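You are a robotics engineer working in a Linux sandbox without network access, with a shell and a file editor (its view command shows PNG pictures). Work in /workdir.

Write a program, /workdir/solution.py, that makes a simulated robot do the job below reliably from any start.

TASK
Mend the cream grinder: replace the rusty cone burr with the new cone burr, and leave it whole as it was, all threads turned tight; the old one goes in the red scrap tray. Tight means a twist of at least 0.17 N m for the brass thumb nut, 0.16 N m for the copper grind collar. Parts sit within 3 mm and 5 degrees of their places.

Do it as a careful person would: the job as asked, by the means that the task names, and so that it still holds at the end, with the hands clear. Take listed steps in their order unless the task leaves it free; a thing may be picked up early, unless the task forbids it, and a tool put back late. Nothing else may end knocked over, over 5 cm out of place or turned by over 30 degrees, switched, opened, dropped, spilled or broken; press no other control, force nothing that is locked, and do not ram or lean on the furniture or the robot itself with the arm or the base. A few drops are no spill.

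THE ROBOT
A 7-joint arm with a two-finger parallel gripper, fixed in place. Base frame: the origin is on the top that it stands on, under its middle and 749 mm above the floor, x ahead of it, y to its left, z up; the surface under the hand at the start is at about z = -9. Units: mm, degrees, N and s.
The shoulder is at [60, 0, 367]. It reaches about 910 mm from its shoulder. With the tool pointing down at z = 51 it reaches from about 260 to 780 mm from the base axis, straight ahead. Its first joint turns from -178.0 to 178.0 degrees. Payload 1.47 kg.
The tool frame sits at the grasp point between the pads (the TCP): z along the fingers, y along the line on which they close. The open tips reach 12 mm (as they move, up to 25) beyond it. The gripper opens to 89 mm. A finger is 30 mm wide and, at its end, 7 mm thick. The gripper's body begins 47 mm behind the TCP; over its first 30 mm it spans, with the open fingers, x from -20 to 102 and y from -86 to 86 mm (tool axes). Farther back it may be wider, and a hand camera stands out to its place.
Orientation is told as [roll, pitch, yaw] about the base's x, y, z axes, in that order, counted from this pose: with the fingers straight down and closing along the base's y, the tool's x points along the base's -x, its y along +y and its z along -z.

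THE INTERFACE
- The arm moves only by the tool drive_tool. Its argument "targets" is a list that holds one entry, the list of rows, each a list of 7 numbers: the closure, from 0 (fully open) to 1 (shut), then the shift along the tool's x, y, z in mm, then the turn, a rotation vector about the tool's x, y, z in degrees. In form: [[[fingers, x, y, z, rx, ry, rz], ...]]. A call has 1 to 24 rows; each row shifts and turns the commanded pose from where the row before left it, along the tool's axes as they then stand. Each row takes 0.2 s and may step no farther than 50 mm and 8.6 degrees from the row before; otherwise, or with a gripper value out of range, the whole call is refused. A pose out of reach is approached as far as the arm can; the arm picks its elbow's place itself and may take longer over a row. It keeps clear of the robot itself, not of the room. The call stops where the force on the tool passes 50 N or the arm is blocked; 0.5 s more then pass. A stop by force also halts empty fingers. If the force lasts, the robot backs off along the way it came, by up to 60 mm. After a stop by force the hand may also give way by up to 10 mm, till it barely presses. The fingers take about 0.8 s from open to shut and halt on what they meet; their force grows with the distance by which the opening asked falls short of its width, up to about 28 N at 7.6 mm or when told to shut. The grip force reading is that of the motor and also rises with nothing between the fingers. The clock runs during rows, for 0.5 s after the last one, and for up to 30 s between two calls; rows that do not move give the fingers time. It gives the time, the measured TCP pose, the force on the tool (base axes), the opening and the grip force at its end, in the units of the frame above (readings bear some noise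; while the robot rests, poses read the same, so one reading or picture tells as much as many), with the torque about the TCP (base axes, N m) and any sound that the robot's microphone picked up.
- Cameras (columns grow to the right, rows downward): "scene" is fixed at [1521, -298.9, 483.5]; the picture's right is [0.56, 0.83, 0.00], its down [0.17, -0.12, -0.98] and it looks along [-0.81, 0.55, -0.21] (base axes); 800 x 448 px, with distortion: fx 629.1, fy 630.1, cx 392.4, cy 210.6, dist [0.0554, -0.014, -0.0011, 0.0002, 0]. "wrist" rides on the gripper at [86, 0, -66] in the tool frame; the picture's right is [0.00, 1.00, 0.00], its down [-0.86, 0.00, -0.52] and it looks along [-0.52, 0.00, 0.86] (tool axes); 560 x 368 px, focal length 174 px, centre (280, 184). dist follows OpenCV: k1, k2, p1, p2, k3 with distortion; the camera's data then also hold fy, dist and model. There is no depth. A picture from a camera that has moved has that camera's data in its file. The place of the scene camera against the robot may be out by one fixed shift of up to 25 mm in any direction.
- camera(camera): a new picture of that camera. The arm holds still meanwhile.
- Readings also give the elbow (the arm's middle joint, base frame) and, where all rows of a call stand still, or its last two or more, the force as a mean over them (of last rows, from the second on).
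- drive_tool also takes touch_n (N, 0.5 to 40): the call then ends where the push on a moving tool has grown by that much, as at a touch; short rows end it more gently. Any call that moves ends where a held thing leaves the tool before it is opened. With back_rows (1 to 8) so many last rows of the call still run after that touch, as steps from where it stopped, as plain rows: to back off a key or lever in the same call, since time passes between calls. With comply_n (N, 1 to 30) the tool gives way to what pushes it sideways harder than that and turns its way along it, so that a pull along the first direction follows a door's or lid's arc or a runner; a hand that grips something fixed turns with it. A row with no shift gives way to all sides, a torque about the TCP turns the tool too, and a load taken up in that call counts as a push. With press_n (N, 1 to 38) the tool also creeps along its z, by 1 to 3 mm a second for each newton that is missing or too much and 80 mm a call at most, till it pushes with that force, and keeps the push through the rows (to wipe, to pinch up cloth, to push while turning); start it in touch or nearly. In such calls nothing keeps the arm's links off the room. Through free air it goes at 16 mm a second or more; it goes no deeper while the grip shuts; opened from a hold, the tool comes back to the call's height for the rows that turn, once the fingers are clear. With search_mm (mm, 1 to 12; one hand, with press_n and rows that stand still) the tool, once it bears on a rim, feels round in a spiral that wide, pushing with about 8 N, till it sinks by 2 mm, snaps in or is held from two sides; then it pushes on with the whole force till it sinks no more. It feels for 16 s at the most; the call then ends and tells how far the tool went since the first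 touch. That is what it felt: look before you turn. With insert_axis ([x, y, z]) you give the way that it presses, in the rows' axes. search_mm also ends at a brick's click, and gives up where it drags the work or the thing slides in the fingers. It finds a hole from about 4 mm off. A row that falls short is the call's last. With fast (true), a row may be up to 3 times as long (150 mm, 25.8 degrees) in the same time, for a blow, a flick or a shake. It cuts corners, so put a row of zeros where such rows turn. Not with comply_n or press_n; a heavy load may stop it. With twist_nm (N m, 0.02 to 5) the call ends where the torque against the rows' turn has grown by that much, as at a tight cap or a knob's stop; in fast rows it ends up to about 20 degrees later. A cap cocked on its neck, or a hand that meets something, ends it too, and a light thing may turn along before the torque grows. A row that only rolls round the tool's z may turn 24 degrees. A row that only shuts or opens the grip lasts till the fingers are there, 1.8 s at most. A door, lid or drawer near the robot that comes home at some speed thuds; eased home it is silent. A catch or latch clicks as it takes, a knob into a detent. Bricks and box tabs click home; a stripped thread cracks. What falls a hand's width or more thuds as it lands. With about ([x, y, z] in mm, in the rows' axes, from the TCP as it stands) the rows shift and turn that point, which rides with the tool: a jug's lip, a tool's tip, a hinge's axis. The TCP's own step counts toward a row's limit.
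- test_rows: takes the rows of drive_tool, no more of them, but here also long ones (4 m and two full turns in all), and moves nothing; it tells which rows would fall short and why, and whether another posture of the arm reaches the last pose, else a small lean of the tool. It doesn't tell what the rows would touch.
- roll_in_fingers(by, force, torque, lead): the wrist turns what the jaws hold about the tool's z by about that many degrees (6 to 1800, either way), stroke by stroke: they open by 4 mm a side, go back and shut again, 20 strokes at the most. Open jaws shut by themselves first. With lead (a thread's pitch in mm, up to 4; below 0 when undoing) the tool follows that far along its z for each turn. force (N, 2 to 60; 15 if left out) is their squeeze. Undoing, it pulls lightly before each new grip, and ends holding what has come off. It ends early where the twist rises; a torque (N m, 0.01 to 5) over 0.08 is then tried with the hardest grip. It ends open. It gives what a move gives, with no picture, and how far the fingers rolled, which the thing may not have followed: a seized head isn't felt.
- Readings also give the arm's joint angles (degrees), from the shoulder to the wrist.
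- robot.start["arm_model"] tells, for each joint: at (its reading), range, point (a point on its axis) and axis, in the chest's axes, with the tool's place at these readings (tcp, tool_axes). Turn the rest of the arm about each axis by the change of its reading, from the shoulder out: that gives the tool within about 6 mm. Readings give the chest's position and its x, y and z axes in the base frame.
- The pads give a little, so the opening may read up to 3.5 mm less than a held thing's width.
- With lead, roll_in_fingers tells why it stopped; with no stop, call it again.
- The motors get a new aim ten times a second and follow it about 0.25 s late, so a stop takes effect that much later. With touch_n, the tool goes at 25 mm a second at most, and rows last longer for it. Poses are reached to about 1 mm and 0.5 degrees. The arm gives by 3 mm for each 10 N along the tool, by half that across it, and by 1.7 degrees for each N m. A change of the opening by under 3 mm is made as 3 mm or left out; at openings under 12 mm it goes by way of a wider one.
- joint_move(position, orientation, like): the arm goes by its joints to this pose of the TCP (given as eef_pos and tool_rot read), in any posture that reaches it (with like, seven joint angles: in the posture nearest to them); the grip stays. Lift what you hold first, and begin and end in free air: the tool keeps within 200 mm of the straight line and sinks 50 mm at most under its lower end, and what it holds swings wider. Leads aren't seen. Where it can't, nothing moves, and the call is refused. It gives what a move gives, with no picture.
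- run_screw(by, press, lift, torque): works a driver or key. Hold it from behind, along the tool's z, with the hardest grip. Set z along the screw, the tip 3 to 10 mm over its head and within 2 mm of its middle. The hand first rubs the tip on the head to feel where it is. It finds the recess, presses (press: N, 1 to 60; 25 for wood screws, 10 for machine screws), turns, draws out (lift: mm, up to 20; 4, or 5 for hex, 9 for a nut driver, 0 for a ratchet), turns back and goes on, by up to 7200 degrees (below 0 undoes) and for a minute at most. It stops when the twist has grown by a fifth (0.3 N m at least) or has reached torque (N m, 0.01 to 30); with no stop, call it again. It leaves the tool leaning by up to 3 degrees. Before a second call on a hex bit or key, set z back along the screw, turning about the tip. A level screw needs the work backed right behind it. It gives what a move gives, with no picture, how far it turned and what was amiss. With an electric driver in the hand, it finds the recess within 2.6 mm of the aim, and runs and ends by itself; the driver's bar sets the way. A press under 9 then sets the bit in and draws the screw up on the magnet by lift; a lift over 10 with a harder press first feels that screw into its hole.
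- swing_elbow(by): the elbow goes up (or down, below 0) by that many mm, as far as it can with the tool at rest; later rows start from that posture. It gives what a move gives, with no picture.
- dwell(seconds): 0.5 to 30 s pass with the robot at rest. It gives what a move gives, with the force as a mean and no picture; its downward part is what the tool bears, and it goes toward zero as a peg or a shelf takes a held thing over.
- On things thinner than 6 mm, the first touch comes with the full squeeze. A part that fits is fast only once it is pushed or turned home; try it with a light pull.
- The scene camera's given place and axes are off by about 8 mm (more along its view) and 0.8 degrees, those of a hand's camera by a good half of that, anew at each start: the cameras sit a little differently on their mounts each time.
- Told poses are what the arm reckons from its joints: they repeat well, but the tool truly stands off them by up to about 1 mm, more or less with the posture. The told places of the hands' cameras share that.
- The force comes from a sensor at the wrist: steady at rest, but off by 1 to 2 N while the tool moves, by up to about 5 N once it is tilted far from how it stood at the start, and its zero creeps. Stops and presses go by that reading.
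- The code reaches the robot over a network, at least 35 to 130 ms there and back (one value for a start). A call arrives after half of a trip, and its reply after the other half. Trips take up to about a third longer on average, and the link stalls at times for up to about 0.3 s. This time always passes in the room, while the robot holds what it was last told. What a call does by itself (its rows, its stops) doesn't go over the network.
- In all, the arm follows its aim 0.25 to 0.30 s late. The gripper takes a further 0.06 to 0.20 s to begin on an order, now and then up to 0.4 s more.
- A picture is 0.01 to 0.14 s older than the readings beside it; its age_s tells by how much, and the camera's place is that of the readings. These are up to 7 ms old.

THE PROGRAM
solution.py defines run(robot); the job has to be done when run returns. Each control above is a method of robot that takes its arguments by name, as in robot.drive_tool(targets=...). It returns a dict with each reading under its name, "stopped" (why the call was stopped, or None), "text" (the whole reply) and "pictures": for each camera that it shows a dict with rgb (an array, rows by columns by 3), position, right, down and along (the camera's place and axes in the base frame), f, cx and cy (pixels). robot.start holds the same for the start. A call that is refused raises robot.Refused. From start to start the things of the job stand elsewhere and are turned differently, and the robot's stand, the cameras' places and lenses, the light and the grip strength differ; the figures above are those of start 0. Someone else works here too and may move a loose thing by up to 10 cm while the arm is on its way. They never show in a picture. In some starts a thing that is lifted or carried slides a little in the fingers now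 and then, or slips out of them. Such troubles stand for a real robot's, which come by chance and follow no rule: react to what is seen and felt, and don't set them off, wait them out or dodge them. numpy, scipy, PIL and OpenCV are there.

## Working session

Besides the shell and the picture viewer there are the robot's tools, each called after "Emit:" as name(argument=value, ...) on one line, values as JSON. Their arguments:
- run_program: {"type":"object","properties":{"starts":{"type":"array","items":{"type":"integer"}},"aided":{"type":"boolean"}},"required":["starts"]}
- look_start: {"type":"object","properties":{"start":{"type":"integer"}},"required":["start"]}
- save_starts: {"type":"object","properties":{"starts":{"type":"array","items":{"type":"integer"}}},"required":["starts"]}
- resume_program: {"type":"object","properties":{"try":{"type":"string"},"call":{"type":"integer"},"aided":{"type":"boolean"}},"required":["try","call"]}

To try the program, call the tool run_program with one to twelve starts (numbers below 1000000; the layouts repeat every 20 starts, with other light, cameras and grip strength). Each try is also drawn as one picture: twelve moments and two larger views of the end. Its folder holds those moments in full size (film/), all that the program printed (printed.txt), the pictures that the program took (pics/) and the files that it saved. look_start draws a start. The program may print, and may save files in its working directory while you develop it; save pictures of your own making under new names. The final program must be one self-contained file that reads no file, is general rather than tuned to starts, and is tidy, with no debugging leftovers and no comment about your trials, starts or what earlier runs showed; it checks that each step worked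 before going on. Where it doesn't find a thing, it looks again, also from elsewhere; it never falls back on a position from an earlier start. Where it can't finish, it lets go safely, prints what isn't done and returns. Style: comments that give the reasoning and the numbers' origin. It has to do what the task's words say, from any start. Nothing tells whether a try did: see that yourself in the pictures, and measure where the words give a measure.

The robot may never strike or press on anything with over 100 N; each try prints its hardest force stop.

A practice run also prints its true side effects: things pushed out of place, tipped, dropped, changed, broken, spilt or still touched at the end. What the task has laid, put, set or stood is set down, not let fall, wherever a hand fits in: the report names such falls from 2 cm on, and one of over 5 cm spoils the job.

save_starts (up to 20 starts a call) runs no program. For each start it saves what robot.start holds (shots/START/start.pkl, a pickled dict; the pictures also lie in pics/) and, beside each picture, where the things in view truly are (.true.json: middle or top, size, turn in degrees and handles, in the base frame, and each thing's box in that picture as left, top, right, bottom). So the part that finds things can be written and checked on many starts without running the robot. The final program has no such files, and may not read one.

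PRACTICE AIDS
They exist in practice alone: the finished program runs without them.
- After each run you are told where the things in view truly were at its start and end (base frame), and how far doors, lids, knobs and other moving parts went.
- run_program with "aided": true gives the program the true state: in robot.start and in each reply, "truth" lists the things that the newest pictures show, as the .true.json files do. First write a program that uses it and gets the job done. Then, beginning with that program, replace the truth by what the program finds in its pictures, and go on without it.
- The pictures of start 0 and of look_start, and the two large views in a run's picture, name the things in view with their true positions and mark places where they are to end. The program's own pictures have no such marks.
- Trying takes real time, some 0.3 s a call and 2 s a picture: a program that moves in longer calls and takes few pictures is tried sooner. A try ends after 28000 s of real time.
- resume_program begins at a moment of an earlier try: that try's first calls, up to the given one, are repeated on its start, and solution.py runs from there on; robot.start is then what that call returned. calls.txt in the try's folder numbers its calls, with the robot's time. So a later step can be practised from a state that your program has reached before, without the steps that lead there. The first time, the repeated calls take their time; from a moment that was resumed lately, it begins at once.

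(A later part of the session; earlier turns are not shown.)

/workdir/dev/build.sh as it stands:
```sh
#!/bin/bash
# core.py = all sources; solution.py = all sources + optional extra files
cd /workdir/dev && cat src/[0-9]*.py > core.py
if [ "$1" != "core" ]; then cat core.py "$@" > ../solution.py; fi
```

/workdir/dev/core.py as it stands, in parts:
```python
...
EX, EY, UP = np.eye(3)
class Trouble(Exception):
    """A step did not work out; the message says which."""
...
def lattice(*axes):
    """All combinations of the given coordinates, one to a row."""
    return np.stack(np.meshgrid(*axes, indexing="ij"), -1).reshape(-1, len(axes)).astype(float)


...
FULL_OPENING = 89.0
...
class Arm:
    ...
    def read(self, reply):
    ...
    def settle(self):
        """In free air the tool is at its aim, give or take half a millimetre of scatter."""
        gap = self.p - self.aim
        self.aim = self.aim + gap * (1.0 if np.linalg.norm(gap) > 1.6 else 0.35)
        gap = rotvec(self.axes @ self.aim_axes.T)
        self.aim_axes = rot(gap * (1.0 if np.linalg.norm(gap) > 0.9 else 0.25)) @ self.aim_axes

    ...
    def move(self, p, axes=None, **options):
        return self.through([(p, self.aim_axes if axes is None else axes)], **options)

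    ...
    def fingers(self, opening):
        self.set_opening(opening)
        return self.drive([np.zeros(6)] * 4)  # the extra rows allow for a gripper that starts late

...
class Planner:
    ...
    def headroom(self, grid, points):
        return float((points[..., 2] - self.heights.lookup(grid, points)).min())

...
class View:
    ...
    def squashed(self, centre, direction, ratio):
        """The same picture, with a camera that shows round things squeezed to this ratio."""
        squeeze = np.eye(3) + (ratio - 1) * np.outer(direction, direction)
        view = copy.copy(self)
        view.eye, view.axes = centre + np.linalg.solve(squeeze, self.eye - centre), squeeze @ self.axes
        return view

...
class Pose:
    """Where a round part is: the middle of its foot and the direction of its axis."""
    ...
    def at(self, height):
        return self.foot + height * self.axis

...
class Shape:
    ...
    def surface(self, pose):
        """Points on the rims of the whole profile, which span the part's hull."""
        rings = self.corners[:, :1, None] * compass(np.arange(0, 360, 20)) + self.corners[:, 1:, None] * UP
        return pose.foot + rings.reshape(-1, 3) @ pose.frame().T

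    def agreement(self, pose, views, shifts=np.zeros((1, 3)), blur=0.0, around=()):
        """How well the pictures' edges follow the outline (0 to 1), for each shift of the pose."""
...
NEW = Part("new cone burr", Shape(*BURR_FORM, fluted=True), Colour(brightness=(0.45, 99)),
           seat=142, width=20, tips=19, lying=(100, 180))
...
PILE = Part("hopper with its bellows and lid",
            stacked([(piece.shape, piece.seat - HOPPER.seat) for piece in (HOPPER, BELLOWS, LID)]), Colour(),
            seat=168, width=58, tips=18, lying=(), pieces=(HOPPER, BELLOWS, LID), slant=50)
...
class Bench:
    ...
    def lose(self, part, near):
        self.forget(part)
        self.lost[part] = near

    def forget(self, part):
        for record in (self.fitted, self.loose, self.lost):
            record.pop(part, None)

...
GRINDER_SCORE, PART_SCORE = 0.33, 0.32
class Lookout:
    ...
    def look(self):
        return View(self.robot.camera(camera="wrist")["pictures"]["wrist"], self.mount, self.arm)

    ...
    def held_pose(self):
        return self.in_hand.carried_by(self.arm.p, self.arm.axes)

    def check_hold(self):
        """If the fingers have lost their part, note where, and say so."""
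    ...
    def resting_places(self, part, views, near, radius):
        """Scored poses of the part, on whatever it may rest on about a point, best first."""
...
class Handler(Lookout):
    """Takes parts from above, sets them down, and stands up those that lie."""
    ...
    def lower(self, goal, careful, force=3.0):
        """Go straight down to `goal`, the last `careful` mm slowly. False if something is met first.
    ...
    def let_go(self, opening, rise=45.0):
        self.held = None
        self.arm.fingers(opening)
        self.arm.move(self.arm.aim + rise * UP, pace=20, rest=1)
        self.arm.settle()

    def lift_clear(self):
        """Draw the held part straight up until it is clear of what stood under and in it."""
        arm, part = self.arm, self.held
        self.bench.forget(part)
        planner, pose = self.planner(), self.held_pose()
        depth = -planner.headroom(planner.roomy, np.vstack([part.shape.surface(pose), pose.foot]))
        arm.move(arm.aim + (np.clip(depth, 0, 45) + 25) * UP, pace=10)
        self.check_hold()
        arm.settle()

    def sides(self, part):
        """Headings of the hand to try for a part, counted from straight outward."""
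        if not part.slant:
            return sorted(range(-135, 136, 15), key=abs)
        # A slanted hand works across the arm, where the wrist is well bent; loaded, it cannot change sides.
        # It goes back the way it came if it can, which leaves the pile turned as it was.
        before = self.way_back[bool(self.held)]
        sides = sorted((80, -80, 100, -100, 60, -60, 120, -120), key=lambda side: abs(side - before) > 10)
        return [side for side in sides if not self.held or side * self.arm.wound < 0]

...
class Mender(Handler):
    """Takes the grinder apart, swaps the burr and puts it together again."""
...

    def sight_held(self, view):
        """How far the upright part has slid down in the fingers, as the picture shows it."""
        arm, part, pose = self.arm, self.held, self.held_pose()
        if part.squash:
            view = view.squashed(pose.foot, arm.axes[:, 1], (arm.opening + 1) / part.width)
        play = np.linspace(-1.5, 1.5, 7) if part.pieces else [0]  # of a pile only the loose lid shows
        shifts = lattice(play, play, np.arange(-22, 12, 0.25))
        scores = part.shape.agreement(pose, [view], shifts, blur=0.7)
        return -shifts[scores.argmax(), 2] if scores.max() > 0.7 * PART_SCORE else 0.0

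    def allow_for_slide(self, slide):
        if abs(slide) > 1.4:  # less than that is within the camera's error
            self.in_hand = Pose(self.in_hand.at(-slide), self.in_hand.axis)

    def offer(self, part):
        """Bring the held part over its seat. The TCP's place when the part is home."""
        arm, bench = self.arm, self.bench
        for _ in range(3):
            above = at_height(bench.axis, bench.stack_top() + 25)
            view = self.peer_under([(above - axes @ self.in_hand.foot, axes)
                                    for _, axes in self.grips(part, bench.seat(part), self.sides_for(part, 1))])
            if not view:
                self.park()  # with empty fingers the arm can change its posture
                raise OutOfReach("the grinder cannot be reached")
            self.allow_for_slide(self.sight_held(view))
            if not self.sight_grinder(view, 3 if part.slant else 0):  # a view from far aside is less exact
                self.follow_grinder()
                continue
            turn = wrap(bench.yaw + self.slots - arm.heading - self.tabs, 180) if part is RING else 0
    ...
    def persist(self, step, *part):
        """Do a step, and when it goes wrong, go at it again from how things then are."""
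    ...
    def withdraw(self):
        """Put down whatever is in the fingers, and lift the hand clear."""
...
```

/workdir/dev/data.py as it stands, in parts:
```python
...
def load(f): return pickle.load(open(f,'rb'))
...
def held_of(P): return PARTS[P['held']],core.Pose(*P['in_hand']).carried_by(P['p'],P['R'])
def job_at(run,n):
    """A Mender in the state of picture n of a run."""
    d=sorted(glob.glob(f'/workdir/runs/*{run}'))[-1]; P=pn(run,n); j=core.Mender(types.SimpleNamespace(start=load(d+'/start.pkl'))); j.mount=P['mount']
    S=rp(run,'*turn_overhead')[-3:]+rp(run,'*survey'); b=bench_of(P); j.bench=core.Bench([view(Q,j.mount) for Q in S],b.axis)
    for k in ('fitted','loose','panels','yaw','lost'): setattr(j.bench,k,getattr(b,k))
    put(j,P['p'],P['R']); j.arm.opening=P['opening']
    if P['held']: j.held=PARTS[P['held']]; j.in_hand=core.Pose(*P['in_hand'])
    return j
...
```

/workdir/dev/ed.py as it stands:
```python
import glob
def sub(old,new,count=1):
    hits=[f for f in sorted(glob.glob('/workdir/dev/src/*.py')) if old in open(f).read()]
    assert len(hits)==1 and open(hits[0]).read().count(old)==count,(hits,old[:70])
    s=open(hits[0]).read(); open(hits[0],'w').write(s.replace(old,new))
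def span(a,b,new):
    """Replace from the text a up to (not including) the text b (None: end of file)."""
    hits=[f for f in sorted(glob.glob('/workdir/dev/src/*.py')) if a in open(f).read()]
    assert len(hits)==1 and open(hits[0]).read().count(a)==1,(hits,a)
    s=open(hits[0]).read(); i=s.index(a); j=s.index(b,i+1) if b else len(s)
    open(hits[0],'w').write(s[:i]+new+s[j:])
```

Emit:
run_program(starts=[72,79,60,74,71,59,41,50], aided=true)

```text
start 72: the program crashed; ended at 0 s after 0 calls; force stops 0; side effects: none; picture: runs/073_start72/film.png
truly, at the start (base frame, mm): cream grinder middle [430.0, 261.0, 88.0], turned -10.0 degrees; new cone burr middle [611.0, 287.0, 9.0], turned -76.0 degrees; dosing hopper middle [433.0, 279.0, 187.0], turned -10.0 degrees; bellows middle [433.0, 279.0, 223.0], turned -10.0 degrees; bellows lid middle [433.0, 279.0, 251.0], turned -10.0 degrees; copper grind collar middle [433.0, 279.0, 157.0], turned -10.0 degrees; red scrap tray top [247.0, 402.0, 1.0], turned -1.0 degrees; red scrap tray middle [247.0, 402.0, 9.0], turned -1.0 degrees
truly, at the end (base frame, mm): cream grinder middle [430.0, 261.0, 88.0], turned -10.0 degrees; new cone burr middle [611.0, 287.0, 9.0], turned -76.0 degrees; dosing hopper middle [433.0, 279.0, 187.0], turned -10.0 degrees; bellows middle [433.0, 279.0, 223.0], turned -10.0 degrees; bellows lid middle [433.0, 279.0, 251.0], turned -10.0 degrees; copper grind collar middle [433.0, 279.0, 157.0], turned -10.0 degrees; red scrap tray top [247.0, 402.0, 1.0], turned -1.0 degrees; red scrap tray middle [247.0, 402.0, 9.0], turned -1.0 degrees
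Traceback (most recent call last):
  File "solution.py", line 2246, in run
    try: _run(_Proxy(robot))
         ~~~~^^^^^^^^^^^^^^^
  File "solution.py", line 2173, in run
    undone = Mender(robot).mend()
  File "solution.py", line 2156, in mend
    self.persist(*steps[0][1:])
    ~~~~~~~~~~~~^^^^^^^^^^^^^^^
  File "solution.py", line 2090, in persist
    return step(*part)
  File "solution.py", line 2200, in w
    try: r = fn(self, *a, **k)
             ~~^^^^^^^^^^^^^^^
  File "solution.py", line 1368, in survey
    lid, views = self.find_grinder()
                 ~~~~~~~~~~~~~~~~~^^
  File "solution.py", line 2200, in w
    try: r = fn(self, *a, **k)
             ~~^^^^^^^^^^^^^^^
  File "solution.py", line 1353, in find_grinder
    score, lid = self.spot_lid([View(self.robot.start["pictures"]["wrist"], arm=self.arm)])
                 ~~~~~~~~~~~~~^^^^^^^^^^^^^^^^^^^^^^^^^^^^^^^^^^^^^^^^^^^^^^^^^^^^^^^^^^^^^
  File "solution.py", line 2200, in w
    try: r = fn(self, *a, **k)
             ~~^^^^^^^^^^^^^^^
  File "solution.py", line 1338, in spot_lid
    found += search_part(LID, [view], grey, spots[tan])[:1]
             ~~~~~~~~~~~^^^^^^^^^^^^^^^^^^^^^^^^^^^^^^^
  File "solution.py", line 966, in search_part
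    pose = Pose(pose.foot + members[scores.argmax()] - centre, axis)
                                                               ^^^^
NameError: name 'axis' is not defined

start 79: the program crashed; ended at 0 s after 0 calls; force stops 0; side effects: none; picture: runs/073_start79/film.png
truly, at the start (base frame, mm): cream grinder middle [412.0, 292.0, 86.0], turned 43.0 degrees; new cone burr middle [550.0, 528.0, 8.0], turned -141.0 degrees; dosing hopper middle [399.0, 306.0, 186.0], turned 43.0 degrees; bellows middle [399.0, 306.0, 222.0], turned 43.0 degrees; bellows lid middle [399.0, 306.0, 250.0], turned 43.0 degrees; copper grind collar middle [399.0, 306.0, 155.0], turned 43.0 degrees; red scrap tray top [199.0, 463.0, -1.0], turned 17.0 degrees
truly, at the end (base frame, mm): cream grinder middle [412.0, 292.0, 86.0], turned 43.0 degrees; new cone burr middle [550.0, 528.0, 8.0], turned -141.0 degrees; dosing hopper middle [399.0, 306.0, 186.0], turned 43.0 degrees; bellows middle [399.0, 306.0, 222.0], turned 43.0 degrees; bellows lid middle [399.0, 306.0, 250.0], turned 43.0 degrees; copper grind collar middle [399.0, 306.0, 155.0], turned 43.0 degrees; red scrap tray top [199.0, 463.0, -1.0], turned 17.0 degrees
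Traceback (most recent call last):
  File "solution.py", line 2246, in run
    try: _run(_Proxy(robot))
         ~~~~^^^^^^^^^^^^^^^
  File "solution.py", line 2173, in run
    undone = Mender(robot).mend()
  File "solution.py", line 2156, in mend
    self.persist(*steps[0][1:])
    ~~~~~~~~~~~~^^^^^^^^^^^^^^^
  File "solution.py", line 2090, in persist
    return step(*part)
  File "solution.py", line 2200, in w
    try: r = fn(self, *a, **k)
             ~~^^^^^^^^^^^^^^^
  File "solution.py", line 1368, in survey
    lid, views = self.find_grinder()
                 ~~~~~~~~~~~~~~~~~^^
  File "solution.py", line 2200, in w
    try: r = fn(self, *a, **k)
             ~~^^^^^^^^^^^^^^^
  File "solution.py", line 1353, in find_grinder
    score, lid = self.spot_lid([View(self.robot.start["pictures"]["wrist"], arm=self.arm)])
                 ~~~~~~~~~~~~~^^^^^^^^^^^^^^^^^^^^^^^^^^^^^^^^^^^^^^^^^^^^^^^^^^^^^^^^^^^^^
  File "solution.py", line 2200, in w
    try: r = fn(self, *a, **k)
             ~~^^^^^^^^^^^^^^^
  File "solution.py", line 1338, in spot_lid
    found += search_part(LID, [view], grey, spots[tan])[:1]
             ~~~~~~~~~~~^^^^^^^^^^^^^^^^^^^^^^^^^^^^^^^
  File "solution.py", line 966, in search_part
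    pose = Pose(pose.foot + members[scores.argmax()] - centre, axis)
                                                               ^^^^
NameError: name 'axis' is not defined

start 60: the program crashed; ended at 0 s after 0 calls; force stops 0; side effects: none; picture: runs/073_start60/film.png
truly, at the start (base frame, mm): cream grinder middle [425.0, 297.0, 87.0], turned 13.0 degrees; new cone burr middle [512.0, 444.0, 8.0], turned -77.0 degrees; dosing hopper middle [421.0, 316.0, 187.0], turned 13.0 degrees; bellows middle [421.0, 316.0, 222.0], turned 13.0 degrees; bellows lid middle [421.0, 316.0, 251.0], turned 13.0 degrees; copper grind collar middle [421.0, 316.0, 156.0], turned 13.0 degrees; red scrap tray top [134.0, 395.0, 0.0], turned 29.0 degrees
truly, at the end (base frame, mm): cream grinder middle [425.0, 297.0, 87.0], turned 13.0 degrees; new cone burr middle [512.0, 444.0, 8.0], turned -77.0 degrees; dosing hopper middle [421.0, 316.0, 187.0], turned 13.0 degrees; bellows middle [421.0, 316.0, 222.0], turned 13.0 degrees; bellows lid middle [421.0, 316.0, 251.0], turned 13.0 degrees; copper grind collar middle [421.0, 316.0, 156.0], turned 13.0 degrees; red scrap tray top [134.0, 395.0, 0.0], turned 29.0 degrees
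Traceback (most recent call last):
  File "solution.py", line 2246, in run
    try: _run(_Proxy(robot))
         ~~~~^^^^^^^^^^^^^^^
  File "solution.py", line 2173, in run
    undone = Mender(robot).mend()
  File "solution.py", line 2156, in mend
    self.persist(*steps[0][1:])
    ~~~~~~~~~~~~^^^^^^^^^^^^^^^
  File "solution.py", line 2090, in persist
    return step(*part)
  File "solution.py", line 2200, in w
    try: r = fn(self, *a, **k)
             ~~^^^^^^^^^^^^^^^
  File "solution.py", line 1368, in survey
    lid, views = self.find_grinder()
                 ~~~~~~~~~~~~~~~~~^^
  File "solution.py", line 2200, in w
    try: r = fn(self, *a, **k)
             ~~^^^^^^^^^^^^^^^
  File "solution.py", line 1353, in find_grinder
    score, lid = self.spot_lid([View(self.robot.start["pictures"]["wrist"], arm=self.arm)])
                 ~~~~~~~~~~~~~^^^^^^^^^^^^^^^^^^^^^^^^^^^^^^^^^^^^^^^^^^^^^^^^^^^^^^^^^^^^^
  File "solution.py", line 2200, in w
    try: r = fn(self, *a, **k)
             ~~^^^^^^^^^^^^^^^
  File "solution.py", line 1338, in spot_lid
    found += search_part(LID, [view], grey, spots[tan])[:1]
             ~~~~~~~~~~~^^^^^^^^^^^^^^^^^^^^^^^^^^^^^^^
  File "solution.py", line 966, in search_part
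    pose = Pose(pose.foot + members[scores.argmax()] - centre, axis)
                                                               ^^^^
NameError: name 'axis' is not defined

start 74: the program crashed; ended at 0 s after 0 calls; force stops 0; side effects: none; picture: runs/073_start74/film.png
truly, at the start (base frame, mm): cream grinder middle [446.0, -235.0, 91.0], turned -148.0 degrees; new cone burr middle [159.0, -406.0, 12.0], turned -49.0 degrees; dosing hopper middle [456.0, -251.0, 191.0], turned -148.0 degrees; bellows middle [456.0, -251.0, 226.0], turned -148.0 degrees; bellows lid middle [456.0, -251.0, 255.0], turned -148.0 degrees; copper grind collar middle [456.0, -251.0, 160.0], turned -148.0 degrees
truly, at the end (base frame, mm): cream grinder middle [446.0, -235.0, 91.0], turned -148.0 degrees; new cone burr middle [159.0, -406.0, 12.0], turned -49.0 degrees; dosing hopper middle [456.0, -251.0, 191.0], turned -148.0 degrees; bellows middle [456.0, -251.0, 226.0], turned -148.0 degrees; bellows lid middle [456.0, -251.0, 255.0], turned -148.0 degrees; copper grind collar middle [456.0, -251.0, 160.0], turned -148.0 degrees
Traceback (most recent call last):
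  File "solution.py", line 2246, in run
    try: _run(_Proxy(robot))
         ~~~~^^^^^^^^^^^^^^^
  File "solution.py", line 2173, in run
    undone = Mender(robot).mend()
  File "solution.py", line 2156, in mend
    self.persist(*steps[0][1:])
    ~~~~~~~~~~~~^^^^^^^^^^^^^^^
  File "solution.py", line 2090, in persist
    return step(*part)
  File "solution.py", line 2200, in w
    try: r = fn(self, *a, **k)
             ~~^^^^^^^^^^^^^^^
  File "solution.py", line 1368, in survey
    lid, views = self.find_grinder()
                 ~~~~~~~~~~~~~~~~~^^
  File "solution.py", line 2200, in w
    try: r = fn(self, *a, **k)
             ~~^^^^^^^^^^^^^^^
  File "solution.py", line 1353, in find_grinder
    score, lid = self.spot_lid([View(self.robot.start["pictures"]["wrist"], arm=self.arm)])
                 ~~~~~~~~~~~~~^^^^^^^^^^^^^^^^^^^^^^^^^^^^^^^^^^^^^^^^^^^^^^^^^^^^^^^^^^^^^
  File "solution.py", line 2200, in w
    try: r = fn(self, *a, **k)
             ~~^^^^^^^^^^^^^^^
  File "solution.py", line 1338, in spot_lid
    found += search_part(LID, [view], grey, spots[tan])[:1]
             ~~~~~~~~~~~^^^^^^^^^^^^^^^^^^^^^^^^^^^^^^^
  File "solution.py", line 966, in search_part
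    pose = Pose(pose.foot + members[scores.argmax()] - centre, axis)
                                                               ^^^^
NameError: name 'axis' is not defined

start 71: the program crashed; ended at 0 s after 0 calls; force stops 0; side effects: none; picture: runs/073_start71/film.png
truly, at the start (base frame, mm): cream grinder middle [379.0, 299.0, 87.0], turned -3.0 degrees; new cone burr middle [693.0, 353.0, 8.0], turned -13.0 degrees; dosing hopper middle [380.0, 318.0, 187.0], turned -3.0 degrees; bellows middle [380.0, 318.0, 222.0], turned -3.0 degrees; bellows lid middle [380.0, 318.0, 251.0], turned -3.0 degrees; copper grind collar middle [380.0, 318.0, 156.0], turned -3.0 degrees; red scrap tray top [153.0, 356.0, 0.0], turned -35.0 degrees
truly, at the end (base frame, mm): cream grinder middle [379.0, 299.0, 87.0], turned -3.0 degrees; new cone burr middle [693.0, 353.0, 8.0], turned -13.0 degrees; dosing hopper middle [380.0, 318.0, 187.0], turned -3.0 degrees; bellows middle [380.0, 318.0, 222.0], turned -3.0 degrees; bellows lid middle [380.0, 318.0, 251.0], turned -3.0 degrees; copper grind collar middle [380.0, 318.0, 156.0], turned -3.0 degrees; red scrap tray top [153.0, 356.0, 0.0], turned -35.0 degrees
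Traceback (most recent call last):
  File "solution.py", line 2246, in run
    try: _run(_Proxy(robot))
         ~~~~^^^^^^^^^^^^^^^
  File "solution.py", line 2173, in run
    undone = Mender(robot).mend()
  File "solution.py", line 2156, in mend
    self.persist(*steps[0][1:])
    ~~~~~~~~~~~~^^^^^^^^^^^^^^^
  File "solution.py", line 2090, in persist
    return step(*part)
  File "solution.py", line 2200, in w
    try: r = fn(self, *a, **k)
             ~~^^^^^^^^^^^^^^^
  File "solution.py", line 1368, in survey
    lid, views = self.find_grinder()
                 ~~~~~~~~~~~~~~~~~^^
  File "solution.py", line 2200, in w
    try: r = fn(self, *a, **k)
             ~~^^^^^^^^^^^^^^^
  File "solution.py", line 1353, in find_grinder
    score, lid = self.spot_lid([View(self.robot.start["pictures"]["wrist"], arm=self.arm)])
                 ~~~~~~~~~~~~~^^^^^^^^^^^^^^^^^^^^^^^^^^^^^^^^^^^^^^^^^^^^^^^^^^^^^^^^^^^^^
  File "solution.py", line 2200, in w
    try: r = fn(self, *a, **k)
             ~~^^^^^^^^^^^^^^^
  File "solution.py", line 1338, in spot_lid
    found += search_part(LID, [view], grey, spots[tan])[:1]
             ~~~~~~~~~~~^^^^^^^^^^^^^^^^^^^^^^^^^^^^^^^
  File "solution.py", line 966, in search_part
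    pose = Pose(pose.foot + members[scores.argmax()] - centre, axis)
                                                               ^^^^
NameError: name 'axis' is not defined

start 59: the program crashed; ended at 0 s after 0 calls; force stops 0; side effects: none; picture: runs/073_start59/film.png
truly, at the start (base frame, mm): cream grinder middle [412.0, 292.0, 90.0], turned 43.0 degrees; new cone burr middle [550.0, 528.0, 11.0], turned -141.0 degrees; dosing hopper middle [399.0, 306.0, 190.0], turned 43.0 degrees; bellows middle [399.0, 306.0, 225.0], turned 43.0 degrees; bellows lid middle [399.0, 306.0, 254.0], turned 43.0 degrees; copper grind collar middle [399.0, 306.0, 159.0], turned 43.0 degrees; red scrap tray top [199.0, 463.0, 3.0], turned 17.0 degrees
truly, at the end (base frame, mm): cream grinder middle [412.0, 292.0, 90.0], turned 43.0 degrees; new cone burr middle [550.0, 528.0, 11.0], turned -141.0 degrees; dosing hopper middle [399.0, 306.0, 190.0], turned 43.0 degrees; bellows middle [399.0, 306.0, 225.0], turned 43.0 degrees; bellows lid middle [399.0, 306.0, 254.0], turned 43.0 degrees; copper grind collar middle [399.0, 306.0, 159.0], turned 43.0 degrees; red scrap tray top [199.0, 463.0, 3.0], turned 17.0 degrees
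Traceback (most recent call last):
  File "solution.py", line 2246, in run
    try: _run(_Proxy(robot))
         ~~~~^^^^^^^^^^^^^^^
  File "solution.py", line 2173, in run
    undone = Mender(robot).mend()
  File "solution.py", line 2156, in mend
    self.persist(*steps[0][1:])
    ~~~~~~~~~~~~^^^^^^^^^^^^^^^
  File "solution.py", line 2090, in persist
    return step(*part)
  File "solution.py", line 2200, in w
    try: r = fn(self, *a, **k)
             ~~^^^^^^^^^^^^^^^
  File "solution.py", line 1368, in survey
    lid, views = self.find_grinder()
                 ~~~~~~~~~~~~~~~~~^^
  File "solution.py", line 2200, in w
    try: r = fn(self, *a, **k)
             ~~^^^^^^^^^^^^^^^
  File "solution.py", line 1353, in find_grinder
    score, lid = self.spot_lid([View(self.robot.start["pictures"]["wrist"], arm=self.arm)])
                 ~~~~~~~~~~~~~^^^^^^^^^^^^^^^^^^^^^^^^^^^^^^^^^^^^^^^^^^^^^^^^^^^^^^^^^^^^^
  File "solution.py", line 2200, in w
    try: r = fn(self, *a, **k)
             ~~^^^^^^^^^^^^^^^
  File "solution.py", line 1338, in spot_lid
    found += search_part(LID, [view], grey, spots[tan])[:1]
             ~~~~~~~~~~~^^^^^^^^^^^^^^^^^^^^^^^^^^^^^^^
  File "solution.py", line 966, in search_part
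    pose = Pose(pose.foot + members[scores.argmax()] - centre, axis)
                                                               ^^^^
NameError: name 'axis' is not defined

start 41: the program crashed; ended at 0 s after 0 calls; force stops 0; side effects: none; picture: runs/073_start41/film.png
truly, at the start (base frame, mm): cream grinder middle [428.0, 367.0, 82.0], turned 14.0 degrees; new cone burr middle [686.0, 389.0, 3.0], turned -103.0 degrees; dosing hopper middle [423.0, 386.0, 181.0], turned 14.0 degrees; bellows middle [423.0, 386.0, 217.0], turned 14.0 degrees; bellows lid middle [423.0, 386.0, 245.0], turned 14.0 degrees; copper grind collar middle [423.0, 386.0, 151.0], turned 14.0 degrees; red scrap tray top [189.0, 397.0, -5.0], turned 32.0 degrees
truly, at the end (base frame, mm): cream grinder middle [428.0, 367.0, 82.0], turned 14.0 degrees; new cone burr middle [686.0, 389.0, 3.0], turned -103.0 degrees; dosing hopper middle [423.0, 386.0, 181.0], turned 14.0 degrees; bellows middle [423.0, 386.0, 217.0], turned 14.0 degrees; bellows lid middle [423.0, 386.0, 245.0], turned 14.0 degrees; copper grind collar middle [423.0, 386.0, 151.0], turned 14.0 degrees; red scrap tray top [189.0, 397.0, -5.0], turned 32.0 degrees
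Traceback (most recent call last):
  File "solution.py", line 2246, in run
    try: _run(_Proxy(robot))
         ~~~~^^^^^^^^^^^^^^^
  File "solution.py", line 2173, in run
    undone = Mender(robot).mend()
  File "solution.py", line 2156, in mend
    self.persist(*steps[0][1:])
    ~~~~~~~~~~~~^^^^^^^^^^^^^^^
  File "solution.py", line 2090, in persist
    return step(*part)
  File "solution.py", line 2200, in w
    try: r = fn(self, *a, **k)
             ~~^^^^^^^^^^^^^^^
  File "solution.py", line 1368, in survey
    lid, views = self.find_grinder()
                 ~~~~~~~~~~~~~~~~~^^
  File "solution.py", line 2200, in w
    try: r = fn(self, *a, **k)
             ~~^^^^^^^^^^^^^^^
  File "solution.py", line 1353, in find_grinder
    score, lid = self.spot_lid([View(self.robot.start["pictures"]["wrist"], arm=self.arm)])
                 ~~~~~~~~~~~~~^^^^^^^^^^^^^^^^^^^^^^^^^^^^^^^^^^^^^^^^^^^^^^^^^^^^^^^^^^^^^
  File "solution.py", line 2200, in w
    try: r = fn(self, *a, **k)
             ~~^^^^^^^^^^^^^^^
  File "solution.py", line 1338, in spot_lid
    found += search_part(LID, [view], grey, spots[tan])[:1]
             ~~~~~~~~~~~^^^^^^^^^^^^^^^^^^^^^^^^^^^^^^^
  File "solution.py", line 966, in search_part
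    pose = Pose(pose.foot + members[scores.argmax()] - centre, axis)
                                                               ^^^^
NameError: name 'axis' is not defined

start 50: the program crashed; ended at 0 s after 0 calls; force stops 0; side effects: none; picture: runs/073_start50/film.png
truly, at the start (base frame, mm): cream grinder middle [465.0, 227.0, 86.0], turned -38.0 degrees; new cone burr middle [741.0, 162.0, 8.0], turned 13.0 degrees; dosing hopper middle [477.0, 242.0, 186.0], turned -38.0 degrees; bellows middle [477.0, 242.0, 222.0], turned -38.0 degrees; bellows lid middle [477.0, 242.0, 250.0], turned -38.0 degrees; copper grind collar middle [477.0, 242.0, 155.0], turned -38.0 degrees; red scrap tray top [278.0, 260.0, -1.0], turned -23.0 degrees
truly, at the end (base frame, mm): cream grinder middle [465.0, 227.0, 86.0], turned -38.0 degrees; new cone burr middle [741.0, 162.0, 8.0], turned 13.0 degrees; dosing hopper middle [477.0, 242.0, 186.0], turned -38.0 degrees; bellows middle [477.0, 242.0, 222.0], turned -38.0 degrees; bellows lid middle [477.0, 242.0, 250.0], turned -38.0 degrees; copper grind collar middle [477.0, 242.0, 155.0], turned -38.0 degrees; red scrap tray top [278.0, 260.0, -1.0], turned -23.0 degrees
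Traceback (most recent call last):
  File "solution.py", line 2246, in run
    try: _run(_Proxy(robot))
         ~~~~^^^^^^^^^^^^^^^
  File "solution.py", line 2173, in run
    undone = Mender(robot).mend()
  File "solution.py", line 2156, in mend
    self.persist(*steps[0][1:])
    ~~~~~~~~~~~~^^^^^^^^^^^^^^^
  File "solution.py", line 2090, in persist
    return step(*part)
  File "solution.py", line 2200, in w
    try: r = fn(self, *a, **k)
             ~~^^^^^^^^^^^^^^^
  File "solution.py", line 1368, in survey
    lid, views = self.find_grinder()
                 ~~~~~~~~~~~~~~~~~^^
  File "solution.py", line 2200, in w
    try: r = fn(self, *a, **k)
             ~~^^^^^^^^^^^^^^^
  File "solution.py", line 1353, in find_grinder
    score, lid = self.spot_lid([View(self.robot.start["pictures"]["wrist"], arm=self.arm)])
                 ~~~~~~~~~~~~~^^^^^^^^^^^^^^^^^^^^^^^^^^^^^^^^^^^^^^^^^^^^^^^^^^^^^^^^^^^^^
  File "solution.py", line 2200, in w
    try: r = fn(self, *a, **k)
             ~~^^^^^^^^^^^^^^^
  File "solution.py", line 1338, in spot_lid
    found += search_part(LID, [view], grey, spots[tan])[:1]
             ~~~~~~~~~~~^^^^^^^^^^^^^^^^^^^^^^^^^^^^^^^
  File "solution.py", line 966, in search_part
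    pose = Pose(pose.foot + members[scores.argmax()] - centre, axis)
                                                               ^^^^
NameError: name 'axis' is not defined
```

```bash
cd /workdir/dev; python3 - <<'E'
from ed import *
sub("pose = Pose(pose.foot + members[scores.argmax()] - centre, axis)","pose = Pose(pose.foot + members[scores.argmax()] - centre, pose.axis)")
E
cat > lint.py <<'E'
import dis,builtins,ast,re,sys,types
src=open('/workdir/dev/core.py').read(); code=compile(src,'core','exec'); m=types.ModuleType('m'); sys.modules['m']=m; g=m.__dict__; exec(code,g)
def walk(c):
    loads={i.argval if isinstance(i.argval,str) else a for i in dis.get_instructions(c) if 'LOAD' in i.opname and 'CONST' not in i.opname for a in ([0] if not isinstance(i.argval,tuple) else i.argval)}
    for i in dis.get_instructions(c):
        if i.opname=='LOAD_GLOBAL' and i.argval not in g and not hasattr(builtins,i.argval): print('UNDEFINED',i.argval,'in',c.co_name)
    for v in c.co_varnames:
        if v not in loads and v not in c.co_cellvars and v not in ('_','self','.0') and c.co_name!='<lambda>': print('unused local',v,'in',c.co_name)
    for k in c.co_consts:
        if hasattr(k,'co_code'): walk(k)
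walk(code)
for n in ast.walk(ast.parse(src)):
    name=n.name if isinstance(n,(ast.FunctionDef,ast.ClassDef,ast.alias)) else n.id if isinstance(n,ast.Name) and n.id.isupper() else None
    if name and not name.startswith('__') and len(re.findall(r'\b'+name+r'\b',src))<2: print('unused',name)
for k,l in enumerate(src.split('\n'),1):
    if len(l)>120: print('long line',k)
E
echo 'python3 lint.py' >> build.sh; ./build.sh trace.py; python3 - <<'E'
from core import *; from data import *
j=job_at('070_start79',13); j.bench.lose(NEW,np.array([550,528,8.]))
print(j.resting_places(NEW,[V(pn('070_start79',n)) for n in (11,12,13)],np.array([550,528,8.]),24)[0])
E
```

```text
unused numpy
(np.float64(0.4727275933499125), Pose(foot=array([559.67, 516.86,  10.89]), axis=array([-0.66,  0.72, -0.21])))
```

Emit:
run_program(starts=[72,79,60,74,71,59,41,50], aided=true)

```text
start 72: the program ran to its end; ended at 855 s after 425 calls; force stops 0; side effects: none; picture: runs/074_start72/film.png
truly, at the start (base frame, mm): cream grinder middle [430.0, 261.0, 88.0], turned -10.0 degrees; new cone burr middle [611.0, 287.0, 9.0], turned -76.0 degrees; dosing hopper middle [433.0, 279.0, 187.0], turned -10.0 degrees; bellows middle [433.0, 279.0, 223.0], turned -10.0 degrees; bellows lid middle [433.0, 279.0, 251.0], turned -10.0 degrees; copper grind collar middle [433.0, 279.0, 157.0], turned -10.0 degrees; red scrap tray top [247.0, 402.0, 1.0], turned -1.0 degrees; red scrap tray middle [247.0, 402.0, 9.0], turned -1.0 degrees
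truly, at the end (base frame, mm): cream grinder middle [430.0, 261.0, 88.0], turned -10.0 degrees; dosing hopper middle [434.0, 280.0, 187.0], turned -10.0 degrees; bellows middle [434.0, 280.0, 223.0], turned -10.0 degrees; bellows lid middle [434.0, 280.0, 251.0], turned -10.0 degrees; copper grind collar middle [433.0, 279.0, 157.0], turned 35.0 degrees; rusty cone burr middle [245.0, 403.0, 16.0], turned 17.0 degrees; red scrap tray top [247.0, 402.0, 1.0], turned -1.0 degrees
Trying again: the ring burr slipped out of the fingers.
The grinder is mended.

start 79: the program ran to its end; ended at 876 s after 432 calls; force stops 0; side effects: none; picture: runs/074_start79/film.png
truly, at the start (base frame, mm): cream grinder middle [412.0, 292.0, 86.0], turned 43.0 degrees; new cone burr middle [550.0, 528.0, 8.0], turned -141.0 degrees; dosing hopper middle [399.0, 306.0, 186.0], turned 43.0 degrees; bellows middle [399.0, 306.0, 222.0], turned 43.0 degrees; bellows lid middle [399.0, 306.0, 250.0], turned 43.0 degrees; copper grind collar middle [399.0, 306.0, 155.0], turned 43.0 degrees; red scrap tray top [199.0, 463.0, -1.0], turned 17.0 degrees
truly, at the end (base frame, mm): cream grinder middle [412.0, 292.0, 86.0], turned 43.0 degrees; dosing hopper middle [399.0, 307.0, 186.0], turned 44.0 degrees; bellows middle [399.0, 307.0, 222.0], turned 44.0 degrees; bellows lid middle [399.0, 307.0, 250.0], turned 44.0 degrees; copper grind collar middle [399.0, 306.0, 155.0], turned 90.0 degrees; rusty cone burr middle [199.0, 464.0, 14.0], turned 75.0 degrees; red scrap tray top [199.0, 463.0, -1.0], turned 17.0 degrees
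The grinder is mended.

start 60: the program ran to its end; ended at 831 s after 427 calls; force stops 0; side effects: none; picture: runs/074_start60/film.png
truly, at the start (base frame, mm): cream grinder middle [425.0, 297.0, 87.0], turned 13.0 degrees; new cone burr middle [512.0, 444.0, 8.0], turned -77.0 degrees; dosing hopper middle [421.0, 316.0, 187.0], turned 13.0 degrees; bellows middle [421.0, 316.0, 222.0], turned 13.0 degrees; bellows lid middle [421.0, 316.0, 251.0], turned 13.0 degrees; copper grind collar middle [421.0, 316.0, 156.0], turned 13.0 degrees; red scrap tray top [134.0, 395.0, 0.0], turned 29.0 degrees
truly, at the end (base frame, mm): cream grinder middle [425.0, 297.0, 87.0], turned 13.0 degrees; dosing hopper middle [421.0, 316.0, 187.0], turned 13.0 degrees; bellows middle [421.0, 316.0, 222.0], turned 13.0 degrees; bellows lid middle [421.0, 316.0, 251.0], turned 13.0 degrees; copper grind collar middle [421.0, 316.0, 156.0], turned 60.0 degrees; rusty cone burr middle [136.0, 395.0, 15.0], turned 57.0 degrees; red scrap tray top [134.0, 395.0, 0.0], turned 29.0 degrees; spare part card middle [604.0, 428.0, 8.0], turned 7.0 degrees
The grinder is mended.

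start 74: the program ran to its end; ended at 800 s after 395 calls; force stops 0; side effects: none; picture: runs/074_start74/film.png
truly, at the start (base frame, mm): cream grinder middle [446.0, -235.0, 91.0], turned -148.0 degrees; new cone burr middle [159.0, -406.0, 12.0], turned -49.0 degrees; dosing hopper middle [456.0, -251.0, 191.0], turned -148.0 degrees; bellows middle [456.0, -251.0, 226.0], turned -148.0 degrees; bellows lid middle [456.0, -251.0, 255.0], turned -148.0 degrees; copper grind collar middle [456.0, -251.0, 160.0], turned -148.0 degrees
truly, at the end (base frame, mm): cream grinder middle [446.0, -235.0, 91.0], turned -148.0 degrees; dosing hopper middle [456.0, -251.0, 191.0], turned -147.0 degrees; bellows middle [456.0, -251.0, 226.0], turned -147.0 degrees; bellows lid middle [456.0, -251.0, 255.0], turned -147.0 degrees; copper grind collar middle [456.0, -251.0, 160.0], turned -100.0 degrees; rusty cone burr middle [663.0, -341.0, 19.0], turned -143.0 degrees; red scrap tray middle [663.0, -339.0, 13.0], turned -169.0 degrees
The grinder is mended.

start 71: the program ran to its end; ended at 896 s after 434 calls; force stops 0; side effects: none; picture: runs/074_start71/film.png
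truly, at the start (base frame, mm): cream grinder middle [379.0, 299.0, 87.0], turned -3.0 degrees; new cone burr middle [693.0, 353.0, 8.0], turned -13.0 degrees; dosing hopper middle [380.0, 318.0, 187.0], turned -3.0 degrees; bellows middle [380.0, 318.0, 222.0], turned -3.0 degrees; bellows lid middle [380.0, 318.0, 251.0], turned -3.0 degrees; copper grind collar middle [380.0, 318.0, 156.0], turned -3.0 degrees; red scrap tray top [153.0, 356.0, 0.0], turned -35.0 degrees
truly, at the end (base frame, mm): cream grinder middle [379.0, 299.0, 87.0], turned -3.0 degrees; dosing hopper middle [380.0, 317.0, 187.0], turned -2.0 degrees; bellows middle [380.0, 317.0, 222.0], turned -2.0 degrees; bellows lid middle [380.0, 317.0, 251.0], turned -2.0 degrees; copper grind collar middle [380.0, 318.0, 156.0], turned 43.0 degrees; rusty cone burr middle [153.0, 355.0, 15.0], turned 28.0 degrees; red scrap tray top [153.0, 356.0, 0.0], turned -35.0 degrees
The grinder is mended.

start 59: the program ran to its end; ended at 893 s after 431 calls; force stops 0; side effects: none; picture: runs/074_start59/film.png
truly, at the start (base frame, mm): cream grinder middle [412.0, 292.0, 90.0], turned 43.0 degrees; new cone burr middle [550.0, 528.0, 11.0], turned -141.0 degrees; dosing hopper middle [399.0, 306.0, 190.0], turned 43.0 degrees; bellows middle [399.0, 306.0, 225.0], turned 43.0 degrees; bellows lid middle [399.0, 306.0, 254.0], turned 43.0 degrees; copper grind collar middle [399.0, 306.0, 159.0], turned 43.0 degrees; red scrap tray top [199.0, 463.0, 3.0], turned 17.0 degrees
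truly, at the end (base frame, mm): cream grinder middle [412.0, 292.0, 90.0], turned 43.0 degrees; dosing hopper middle [399.0, 306.0, 190.0], turned 44.0 degrees; bellows middle [399.0, 306.0, 225.0], turned 44.0 degrees; bellows lid middle [399.0, 306.0, 254.0], turned 44.0 degrees; copper grind collar middle [399.0, 306.0, 159.0], turned 85.0 degrees; rusty cone burr middle [200.0, 462.0, 18.0], turned 74.0 degrees; red scrap tray top [199.0, 463.0, 3.0], turned 17.0 degrees
The grinder is mended.

start 41: the program ran to its end; ended at 814 s after 403 calls; force stops 0; side effects: none; picture: runs/074_start41/film.png
truly, at the start (base frame, mm): cream grinder middle [428.0, 367.0, 82.0], turned 14.0 degrees; new cone burr middle [686.0, 389.0, 3.0], turned -103.0 degrees; dosing hopper middle [423.0, 386.0, 181.0], turned 14.0 degrees; bellows middle [423.0, 386.0, 217.0], turned 14.0 degrees; bellows lid middle [423.0, 386.0, 245.0], turned 14.0 degrees; copper grind collar middle [423.0, 386.0, 151.0], turned 14.0 degrees; red scrap tray top [189.0, 397.0, -5.0], turned 32.0 degrees
truly, at the end (base frame, mm): cream grinder middle [428.0, 367.0, 82.0], turned 14.0 degrees; dosing hopper middle [423.0, 385.0, 181.0], turned 15.0 degrees; bellows middle [423.0, 385.0, 217.0], turned 15.0 degrees; bellows lid middle [423.0, 385.0, 245.0], turned 15.0 degrees; copper grind collar middle [423.0, 386.0, 151.0], turned 57.0 degrees; rusty cone burr middle [189.0, 397.0, 10.0], turned 40.0 degrees; red scrap tray top [189.0, 397.0, -5.0], turned 32.0 degrees; spare part card middle [604.0, 425.0, 3.0], turned -22.0 degrees
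The grinder is mended.

start 50: the program ran to its end; ended at 3137 s after 920 calls; force stops 0; side effects: burr hopper on the floor; picture: runs/074_start50/film.png
truly, at the start (base frame, mm): cream grinder middle [465.0, 227.0, 86.0], turned -38.0 degrees; new cone burr middle [741.0, 162.0, 8.0], turned 13.0 degrees; dosing hopper middle [477.0, 242.0, 186.0], turned -38.0 degrees; bellows middle [477.0, 242.0, 222.0], turned -38.0 degrees; bellows lid middle [477.0, 242.0, 250.0], turned -38.0 degrees; copper grind collar middle [477.0, 242.0, 155.0], turned -38.0 degrees; red scrap tray top [278.0, 260.0, -1.0], turned -23.0 degrees
truly, at the end (base frame, mm): cream grinder middle [465.0, 227.0, 86.0], turned -38.0 degrees; new cone burr middle [600.0, 22.0, 10.0], turned 175.0 degrees; ring burr middle [477.0, 242.0, 150.0], turned -38.0 degrees; bellows middle [614.0, 172.0, 16.0], turned -31.0 degrees; bellows lid middle [514.0, -15.0, 10.0], turned 59.0 degrees; brass thumb nut middle [477.0, 242.0, 174.0], turned -38.0 degrees; copper grind collar middle [477.0, 242.0, 155.0], turned -38.0 degrees; rusty cone burr middle [477.0, 242.0, 152.0], turned -38.0 degrees; red scrap tray top [278.0, 260.0, -1.0], turned -23.0 degrees; red scrap tray middle [278.0, 260.0, 8.0], turned -23.0 degrees
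Trying again: the hopper with its bellows and lid slipped out of the fingers.
Trying again: the hopper with its bellows and lid is nowhere to be seen.
Trying again: the hopper with its bellows and lid is nowhere to be seen.
Going on piece by piece: the hopper with its bellows and lid is nowhere to be seen.
Trying again: the dosing hopper is nowhere to be seen.
Trying again: the dosing hopper is nowhere to be seen.
Trying again: the dosing hopper is nowhere to be seen.
Giving up: the dosing hopper is nowhere to be seen.
Not done: find the dosing hopper; take off the bellows lid; take off the bellows; take off the dosing hopper; take off the copper grind collar; take off the ring burr; take off the brass thumb nut; put the rusty cone burr in the scrap tray; fit the new cone burr; fit the brass thumb nut; fit the ring burr; fit the copper grind collar; fit the dosing hopper; fit the bellows; fit the bellows lid; see that the rusty cone burr is still in the tray.
```

```bash
cd /workdir/runs; n=$(grep -n '!!' 074_start50/log.txt | head -1 | cut -d: -f1); sed -n "$((n-7)),$((n+1))p" 074_start50/log.txt | cut -c1-330; for r in 074_*; do echo $r $(grep -c '>shift' $r/log.txt) $(grep -c 'blocked' $r/log.txt) $(grep -c 'thud' $r/log.txt); done; echo; grep -h 'slipped out' 0[4-7]*/printed.txt | sort | uniq -c; grep -l 'with its bellows and lid slipped' 0[3-7]*/printed.txt
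```

```text
  #66 t143 20r d[-74.2 0.1 62.1] rz0 touch_n=6 | [484.1 223.1 201.6] H(110.1 l46.9,17.1) F [1.6 -0.4 -2.5] T0.16 o82.1    
  #67 t144 4r d[-3.7 0.2 3.3] rz0 touch_n=5 | [484.2 223.2 196.8] H(110.1 l46.8,17.3) F [1.6 -0.2 -2.4] T0.17 o82.1    
   #68 t146 4r d[0.0 0.0 0.0] rz0 | [484.3 223.2 196.9] H(110.1 l46.8,17.3) F [1.6 -0.2 -2.3] T0.16 o57.2    
  =shut_on P([-12.3 0.0 36.3] t130.1@-0) None 27.30
 #69 t148 5r d[32.0 -0.0 -26.9] rz0 | [484.6 223.3 238.7] H(110.1 l46.9,17.1) F [1.6 -0.5 -2.3] T0.16 o55.6  true[477.0, 243.0, 186.0] tilt0  
 >park
  #71 t153 20r d[-252.4 -29.9 -37.2] rz-3 | [529.2 36.2 68.9] H(115.5 l45.0,21.5) F [1.5 -0.4 -3.0] T0.13 o56.9  heard: thud, thud, thud true[418.0, 213.0, -716.0] tilt88  q[-16, 49, 4, 97, 35, 72, -150]
 !!park Trouble('the hopper with its bellows and lid slipped out of the fingers')
>take_off pile
074_start41 2 0 0
074_start50 2 0 1
074_start59 2 0 0
074_start60 2 0 0
074_start71 2 0 0
074_start72 2 0 0
074_start74 2 0 0
074_start79 2 0 0

      1 Trying again: the bellows slipped out of the fingers.
     16 Trying again: the brass thumb nut slipped out of the fingers.
      9 Trying again: the copper grind collar slipped out of the fingers.
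     34 Trying again: the hopper with its bellows and lid slipped out of the fingers.
     31 Trying again: the new cone burr slipped out of the fingers.
     11 Trying again: the ring burr slipped out of the fingers.
      1 Trying again: the rusty cone burr slipped out of the fingers.
035_start12/printed.txt
038_start14/printed.txt
038_start2/printed.txt
038_start5/printed.txt
038_start9/printed.txt
041_start13/printed.txt
041_start14/printed.txt
041_start16/printed.txt
041_start9/printed.txt
042_start11/printed.txt
042_start13/printed.txt
042_start15/printed.txt
042_start3/printed.txt
042_start6/printed.txt
042_start9/printed.txt
043_start53/printed.txt
047_start0/printed.txt
047_start1/printed.txt
047_start12/printed.txt
047_start14/printed.txt
047_start3/printed.txt
047_start4/printed.txt
047_start5/printed.txt
047_start7/printed.txt
047_start9/printed.txt
048_start10/printed.txt
048_start11/printed.txt
048_start13/printed.txt
048_start14/printed.txt
048_start15/printed.txt
048_start17/printed.txt
048_start18/printed.txt
048_start2/printed.txt
048_start5/printed.txt
048_start6/printed.txt
048_start7/printed.txt
048_start8/printed.txt
068_start5074/printed.txt
074_start50/printed.txt
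```

```bash
cd /workdir/dev; python3 - <<'E'
from ed import *
span('''    def sight_held(self, view):''','''    def allow_for_slide''','')
sub('''        if abs(slide) > 1.4:  # less''','''        if slide and abs(slide) > 1.4:  # less''')
span('''    def lift_clear(self):''','''    def sides(self, part)''','''    def sight_held(self, view):
        """How far the upright part has slid down in the fingers. None if the picture does not show it there."""
        arm, part, pose = self.arm, self.held, self.held_pose()
        if part.squash:
            view = view.squashed(pose.foot, arm.axes[:, 1], (arm.opening + 1) / part.width)
        play = np.linspace(-1.5, 1.5, 7) if part.pieces else [0]  # of a pile only the loose lid shows
        shifts = lattice(play, play, np.arange(-22, 12, 0.25))
        scores = part.shape.agreement(pose, [view], shifts, blur=0.7)
        return -shifts[scores.argmax(), 2] if scores.max() > 0.7 * PART_SCORE else None

    def lift_clear(self):
        """Draw the held part straight up until it is clear of what stood under and in it."""
        arm, part = self.arm, self.held
        self.bench.forget(part)
        planner, pose, start = self.planner(), self.held_pose(), arm.aim
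        depth = -planner.headroom(planner.roomy, np.vstack([part.shape.surface(pose), pose.foot]))
        arm.move(start + (np.clip(depth, 0, 45) + 25) * UP, pace=10)
        # Fingers that slide up a pile stay as far apart as they were, so only a picture tells.
        slide = self.sight_held(self.look()) if part.pieces else 0
        if slide is None or slide > 7:  # carried off like that, it would be dragged over
            self.lower(start, 70)
            self.bench.lose(part, pose.at(part.shape.height))
            self.let_go(FULL_OPENING, part.shape.height)
            raise Trouble(f"the {part.name} slipped in the fingers")
        self.check_hold()
        arm.settle()

''')
E
./build.sh core; python3 - <<'E'
from core import *; from data import *; import glob
# the reading for piles that are held as they should be, and for piles that are much lower than believed
out=[]
for f in sorted(glob.glob('../runs/0[5-7][0489]_*/p*_offer.pkl')+glob.glob('../runs/0[5-7][0489]_*/p*_park.pkl')):
    P=load(f)
    if P['held']!=PILE.name or PILE.name in P['bench']['lost']: continue
    v=V(P); part,pose=held_of(P); row=[]
    for off in (0,12,30,42):
        play=np.linspace(-1.5,1.5,7); S=lattice(play,play,np.arange(-22,12,0.5)); s=part.shape.agreement(Pose(pose.foot+off*UP*0.6,pose.axis),[v],S,blur=0.7); row+=[s.max(),-S[s.argmax(),2]]
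    out.append(row)
    if len(out)>60: break
out=np.array(out); print(len(out)); print(np.percentile(out,[0,5,50,95,100],axis=0))
E
```

```text
unused numpy
61
[[ 0.35 -1.    0.32  6.    0.31 17.    0.07 19.5 ]
 [ 0.39 -0.5   0.36  6.5   0.33 17.5   0.1  20.5 ]
 [ 0.47  0.5   0.43  7.5   0.4  18.5   0.13 22.  ]
 [ 0.54  1.    0.5   8.5   0.47 19.    0.19 22.  ]
 [ 0.55  1.5   0.54  8.5   0.5  19.5   0.21 22.  ]]
```

```bash
cd /workdir/dev; cat > x_slip.py <<'E'


_lift = Handler.lift_clear; _D = dict(n=0)
def _slip_lift(self):
    arm = self.arm
    if self.held is PILE and abs(self.bench.axis[0] - 477) > 3:
        _D['n'] += 1
        if _D['n'] in (1, 3):
            r = np.random.default_rng(int(abs(sum(arm.p)) * 10))
            def move(p, **k):
                del arm.move; total = p[2] - arm.aim[2]; a = r.uniform(0, 0.5) * total; b = r.uniform(0.3, 1) * (total - a)
                print('SLIP', round(a), round(b), round(total))
                arm.move(arm.aim + a * UP, pace=10); arm.fingers(62); arm.move(arm.aim + b * UP, pace=10); arm.fingers(0)
                return arm.move(p, **k)
            arm.move = move
    return _lift(self)
Handler.lift_clear = _slip_lift
def _mend(self):
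    self.persist(self.survey); self.persist(self.fetch, NEW); self.persist(self.take_off, PILE); self.persist(self.fit, PILE); self.withdraw()
Mender.mend = _mend
E
./build.sh trace.py x_slip.py
```

```text
unused numpy
```

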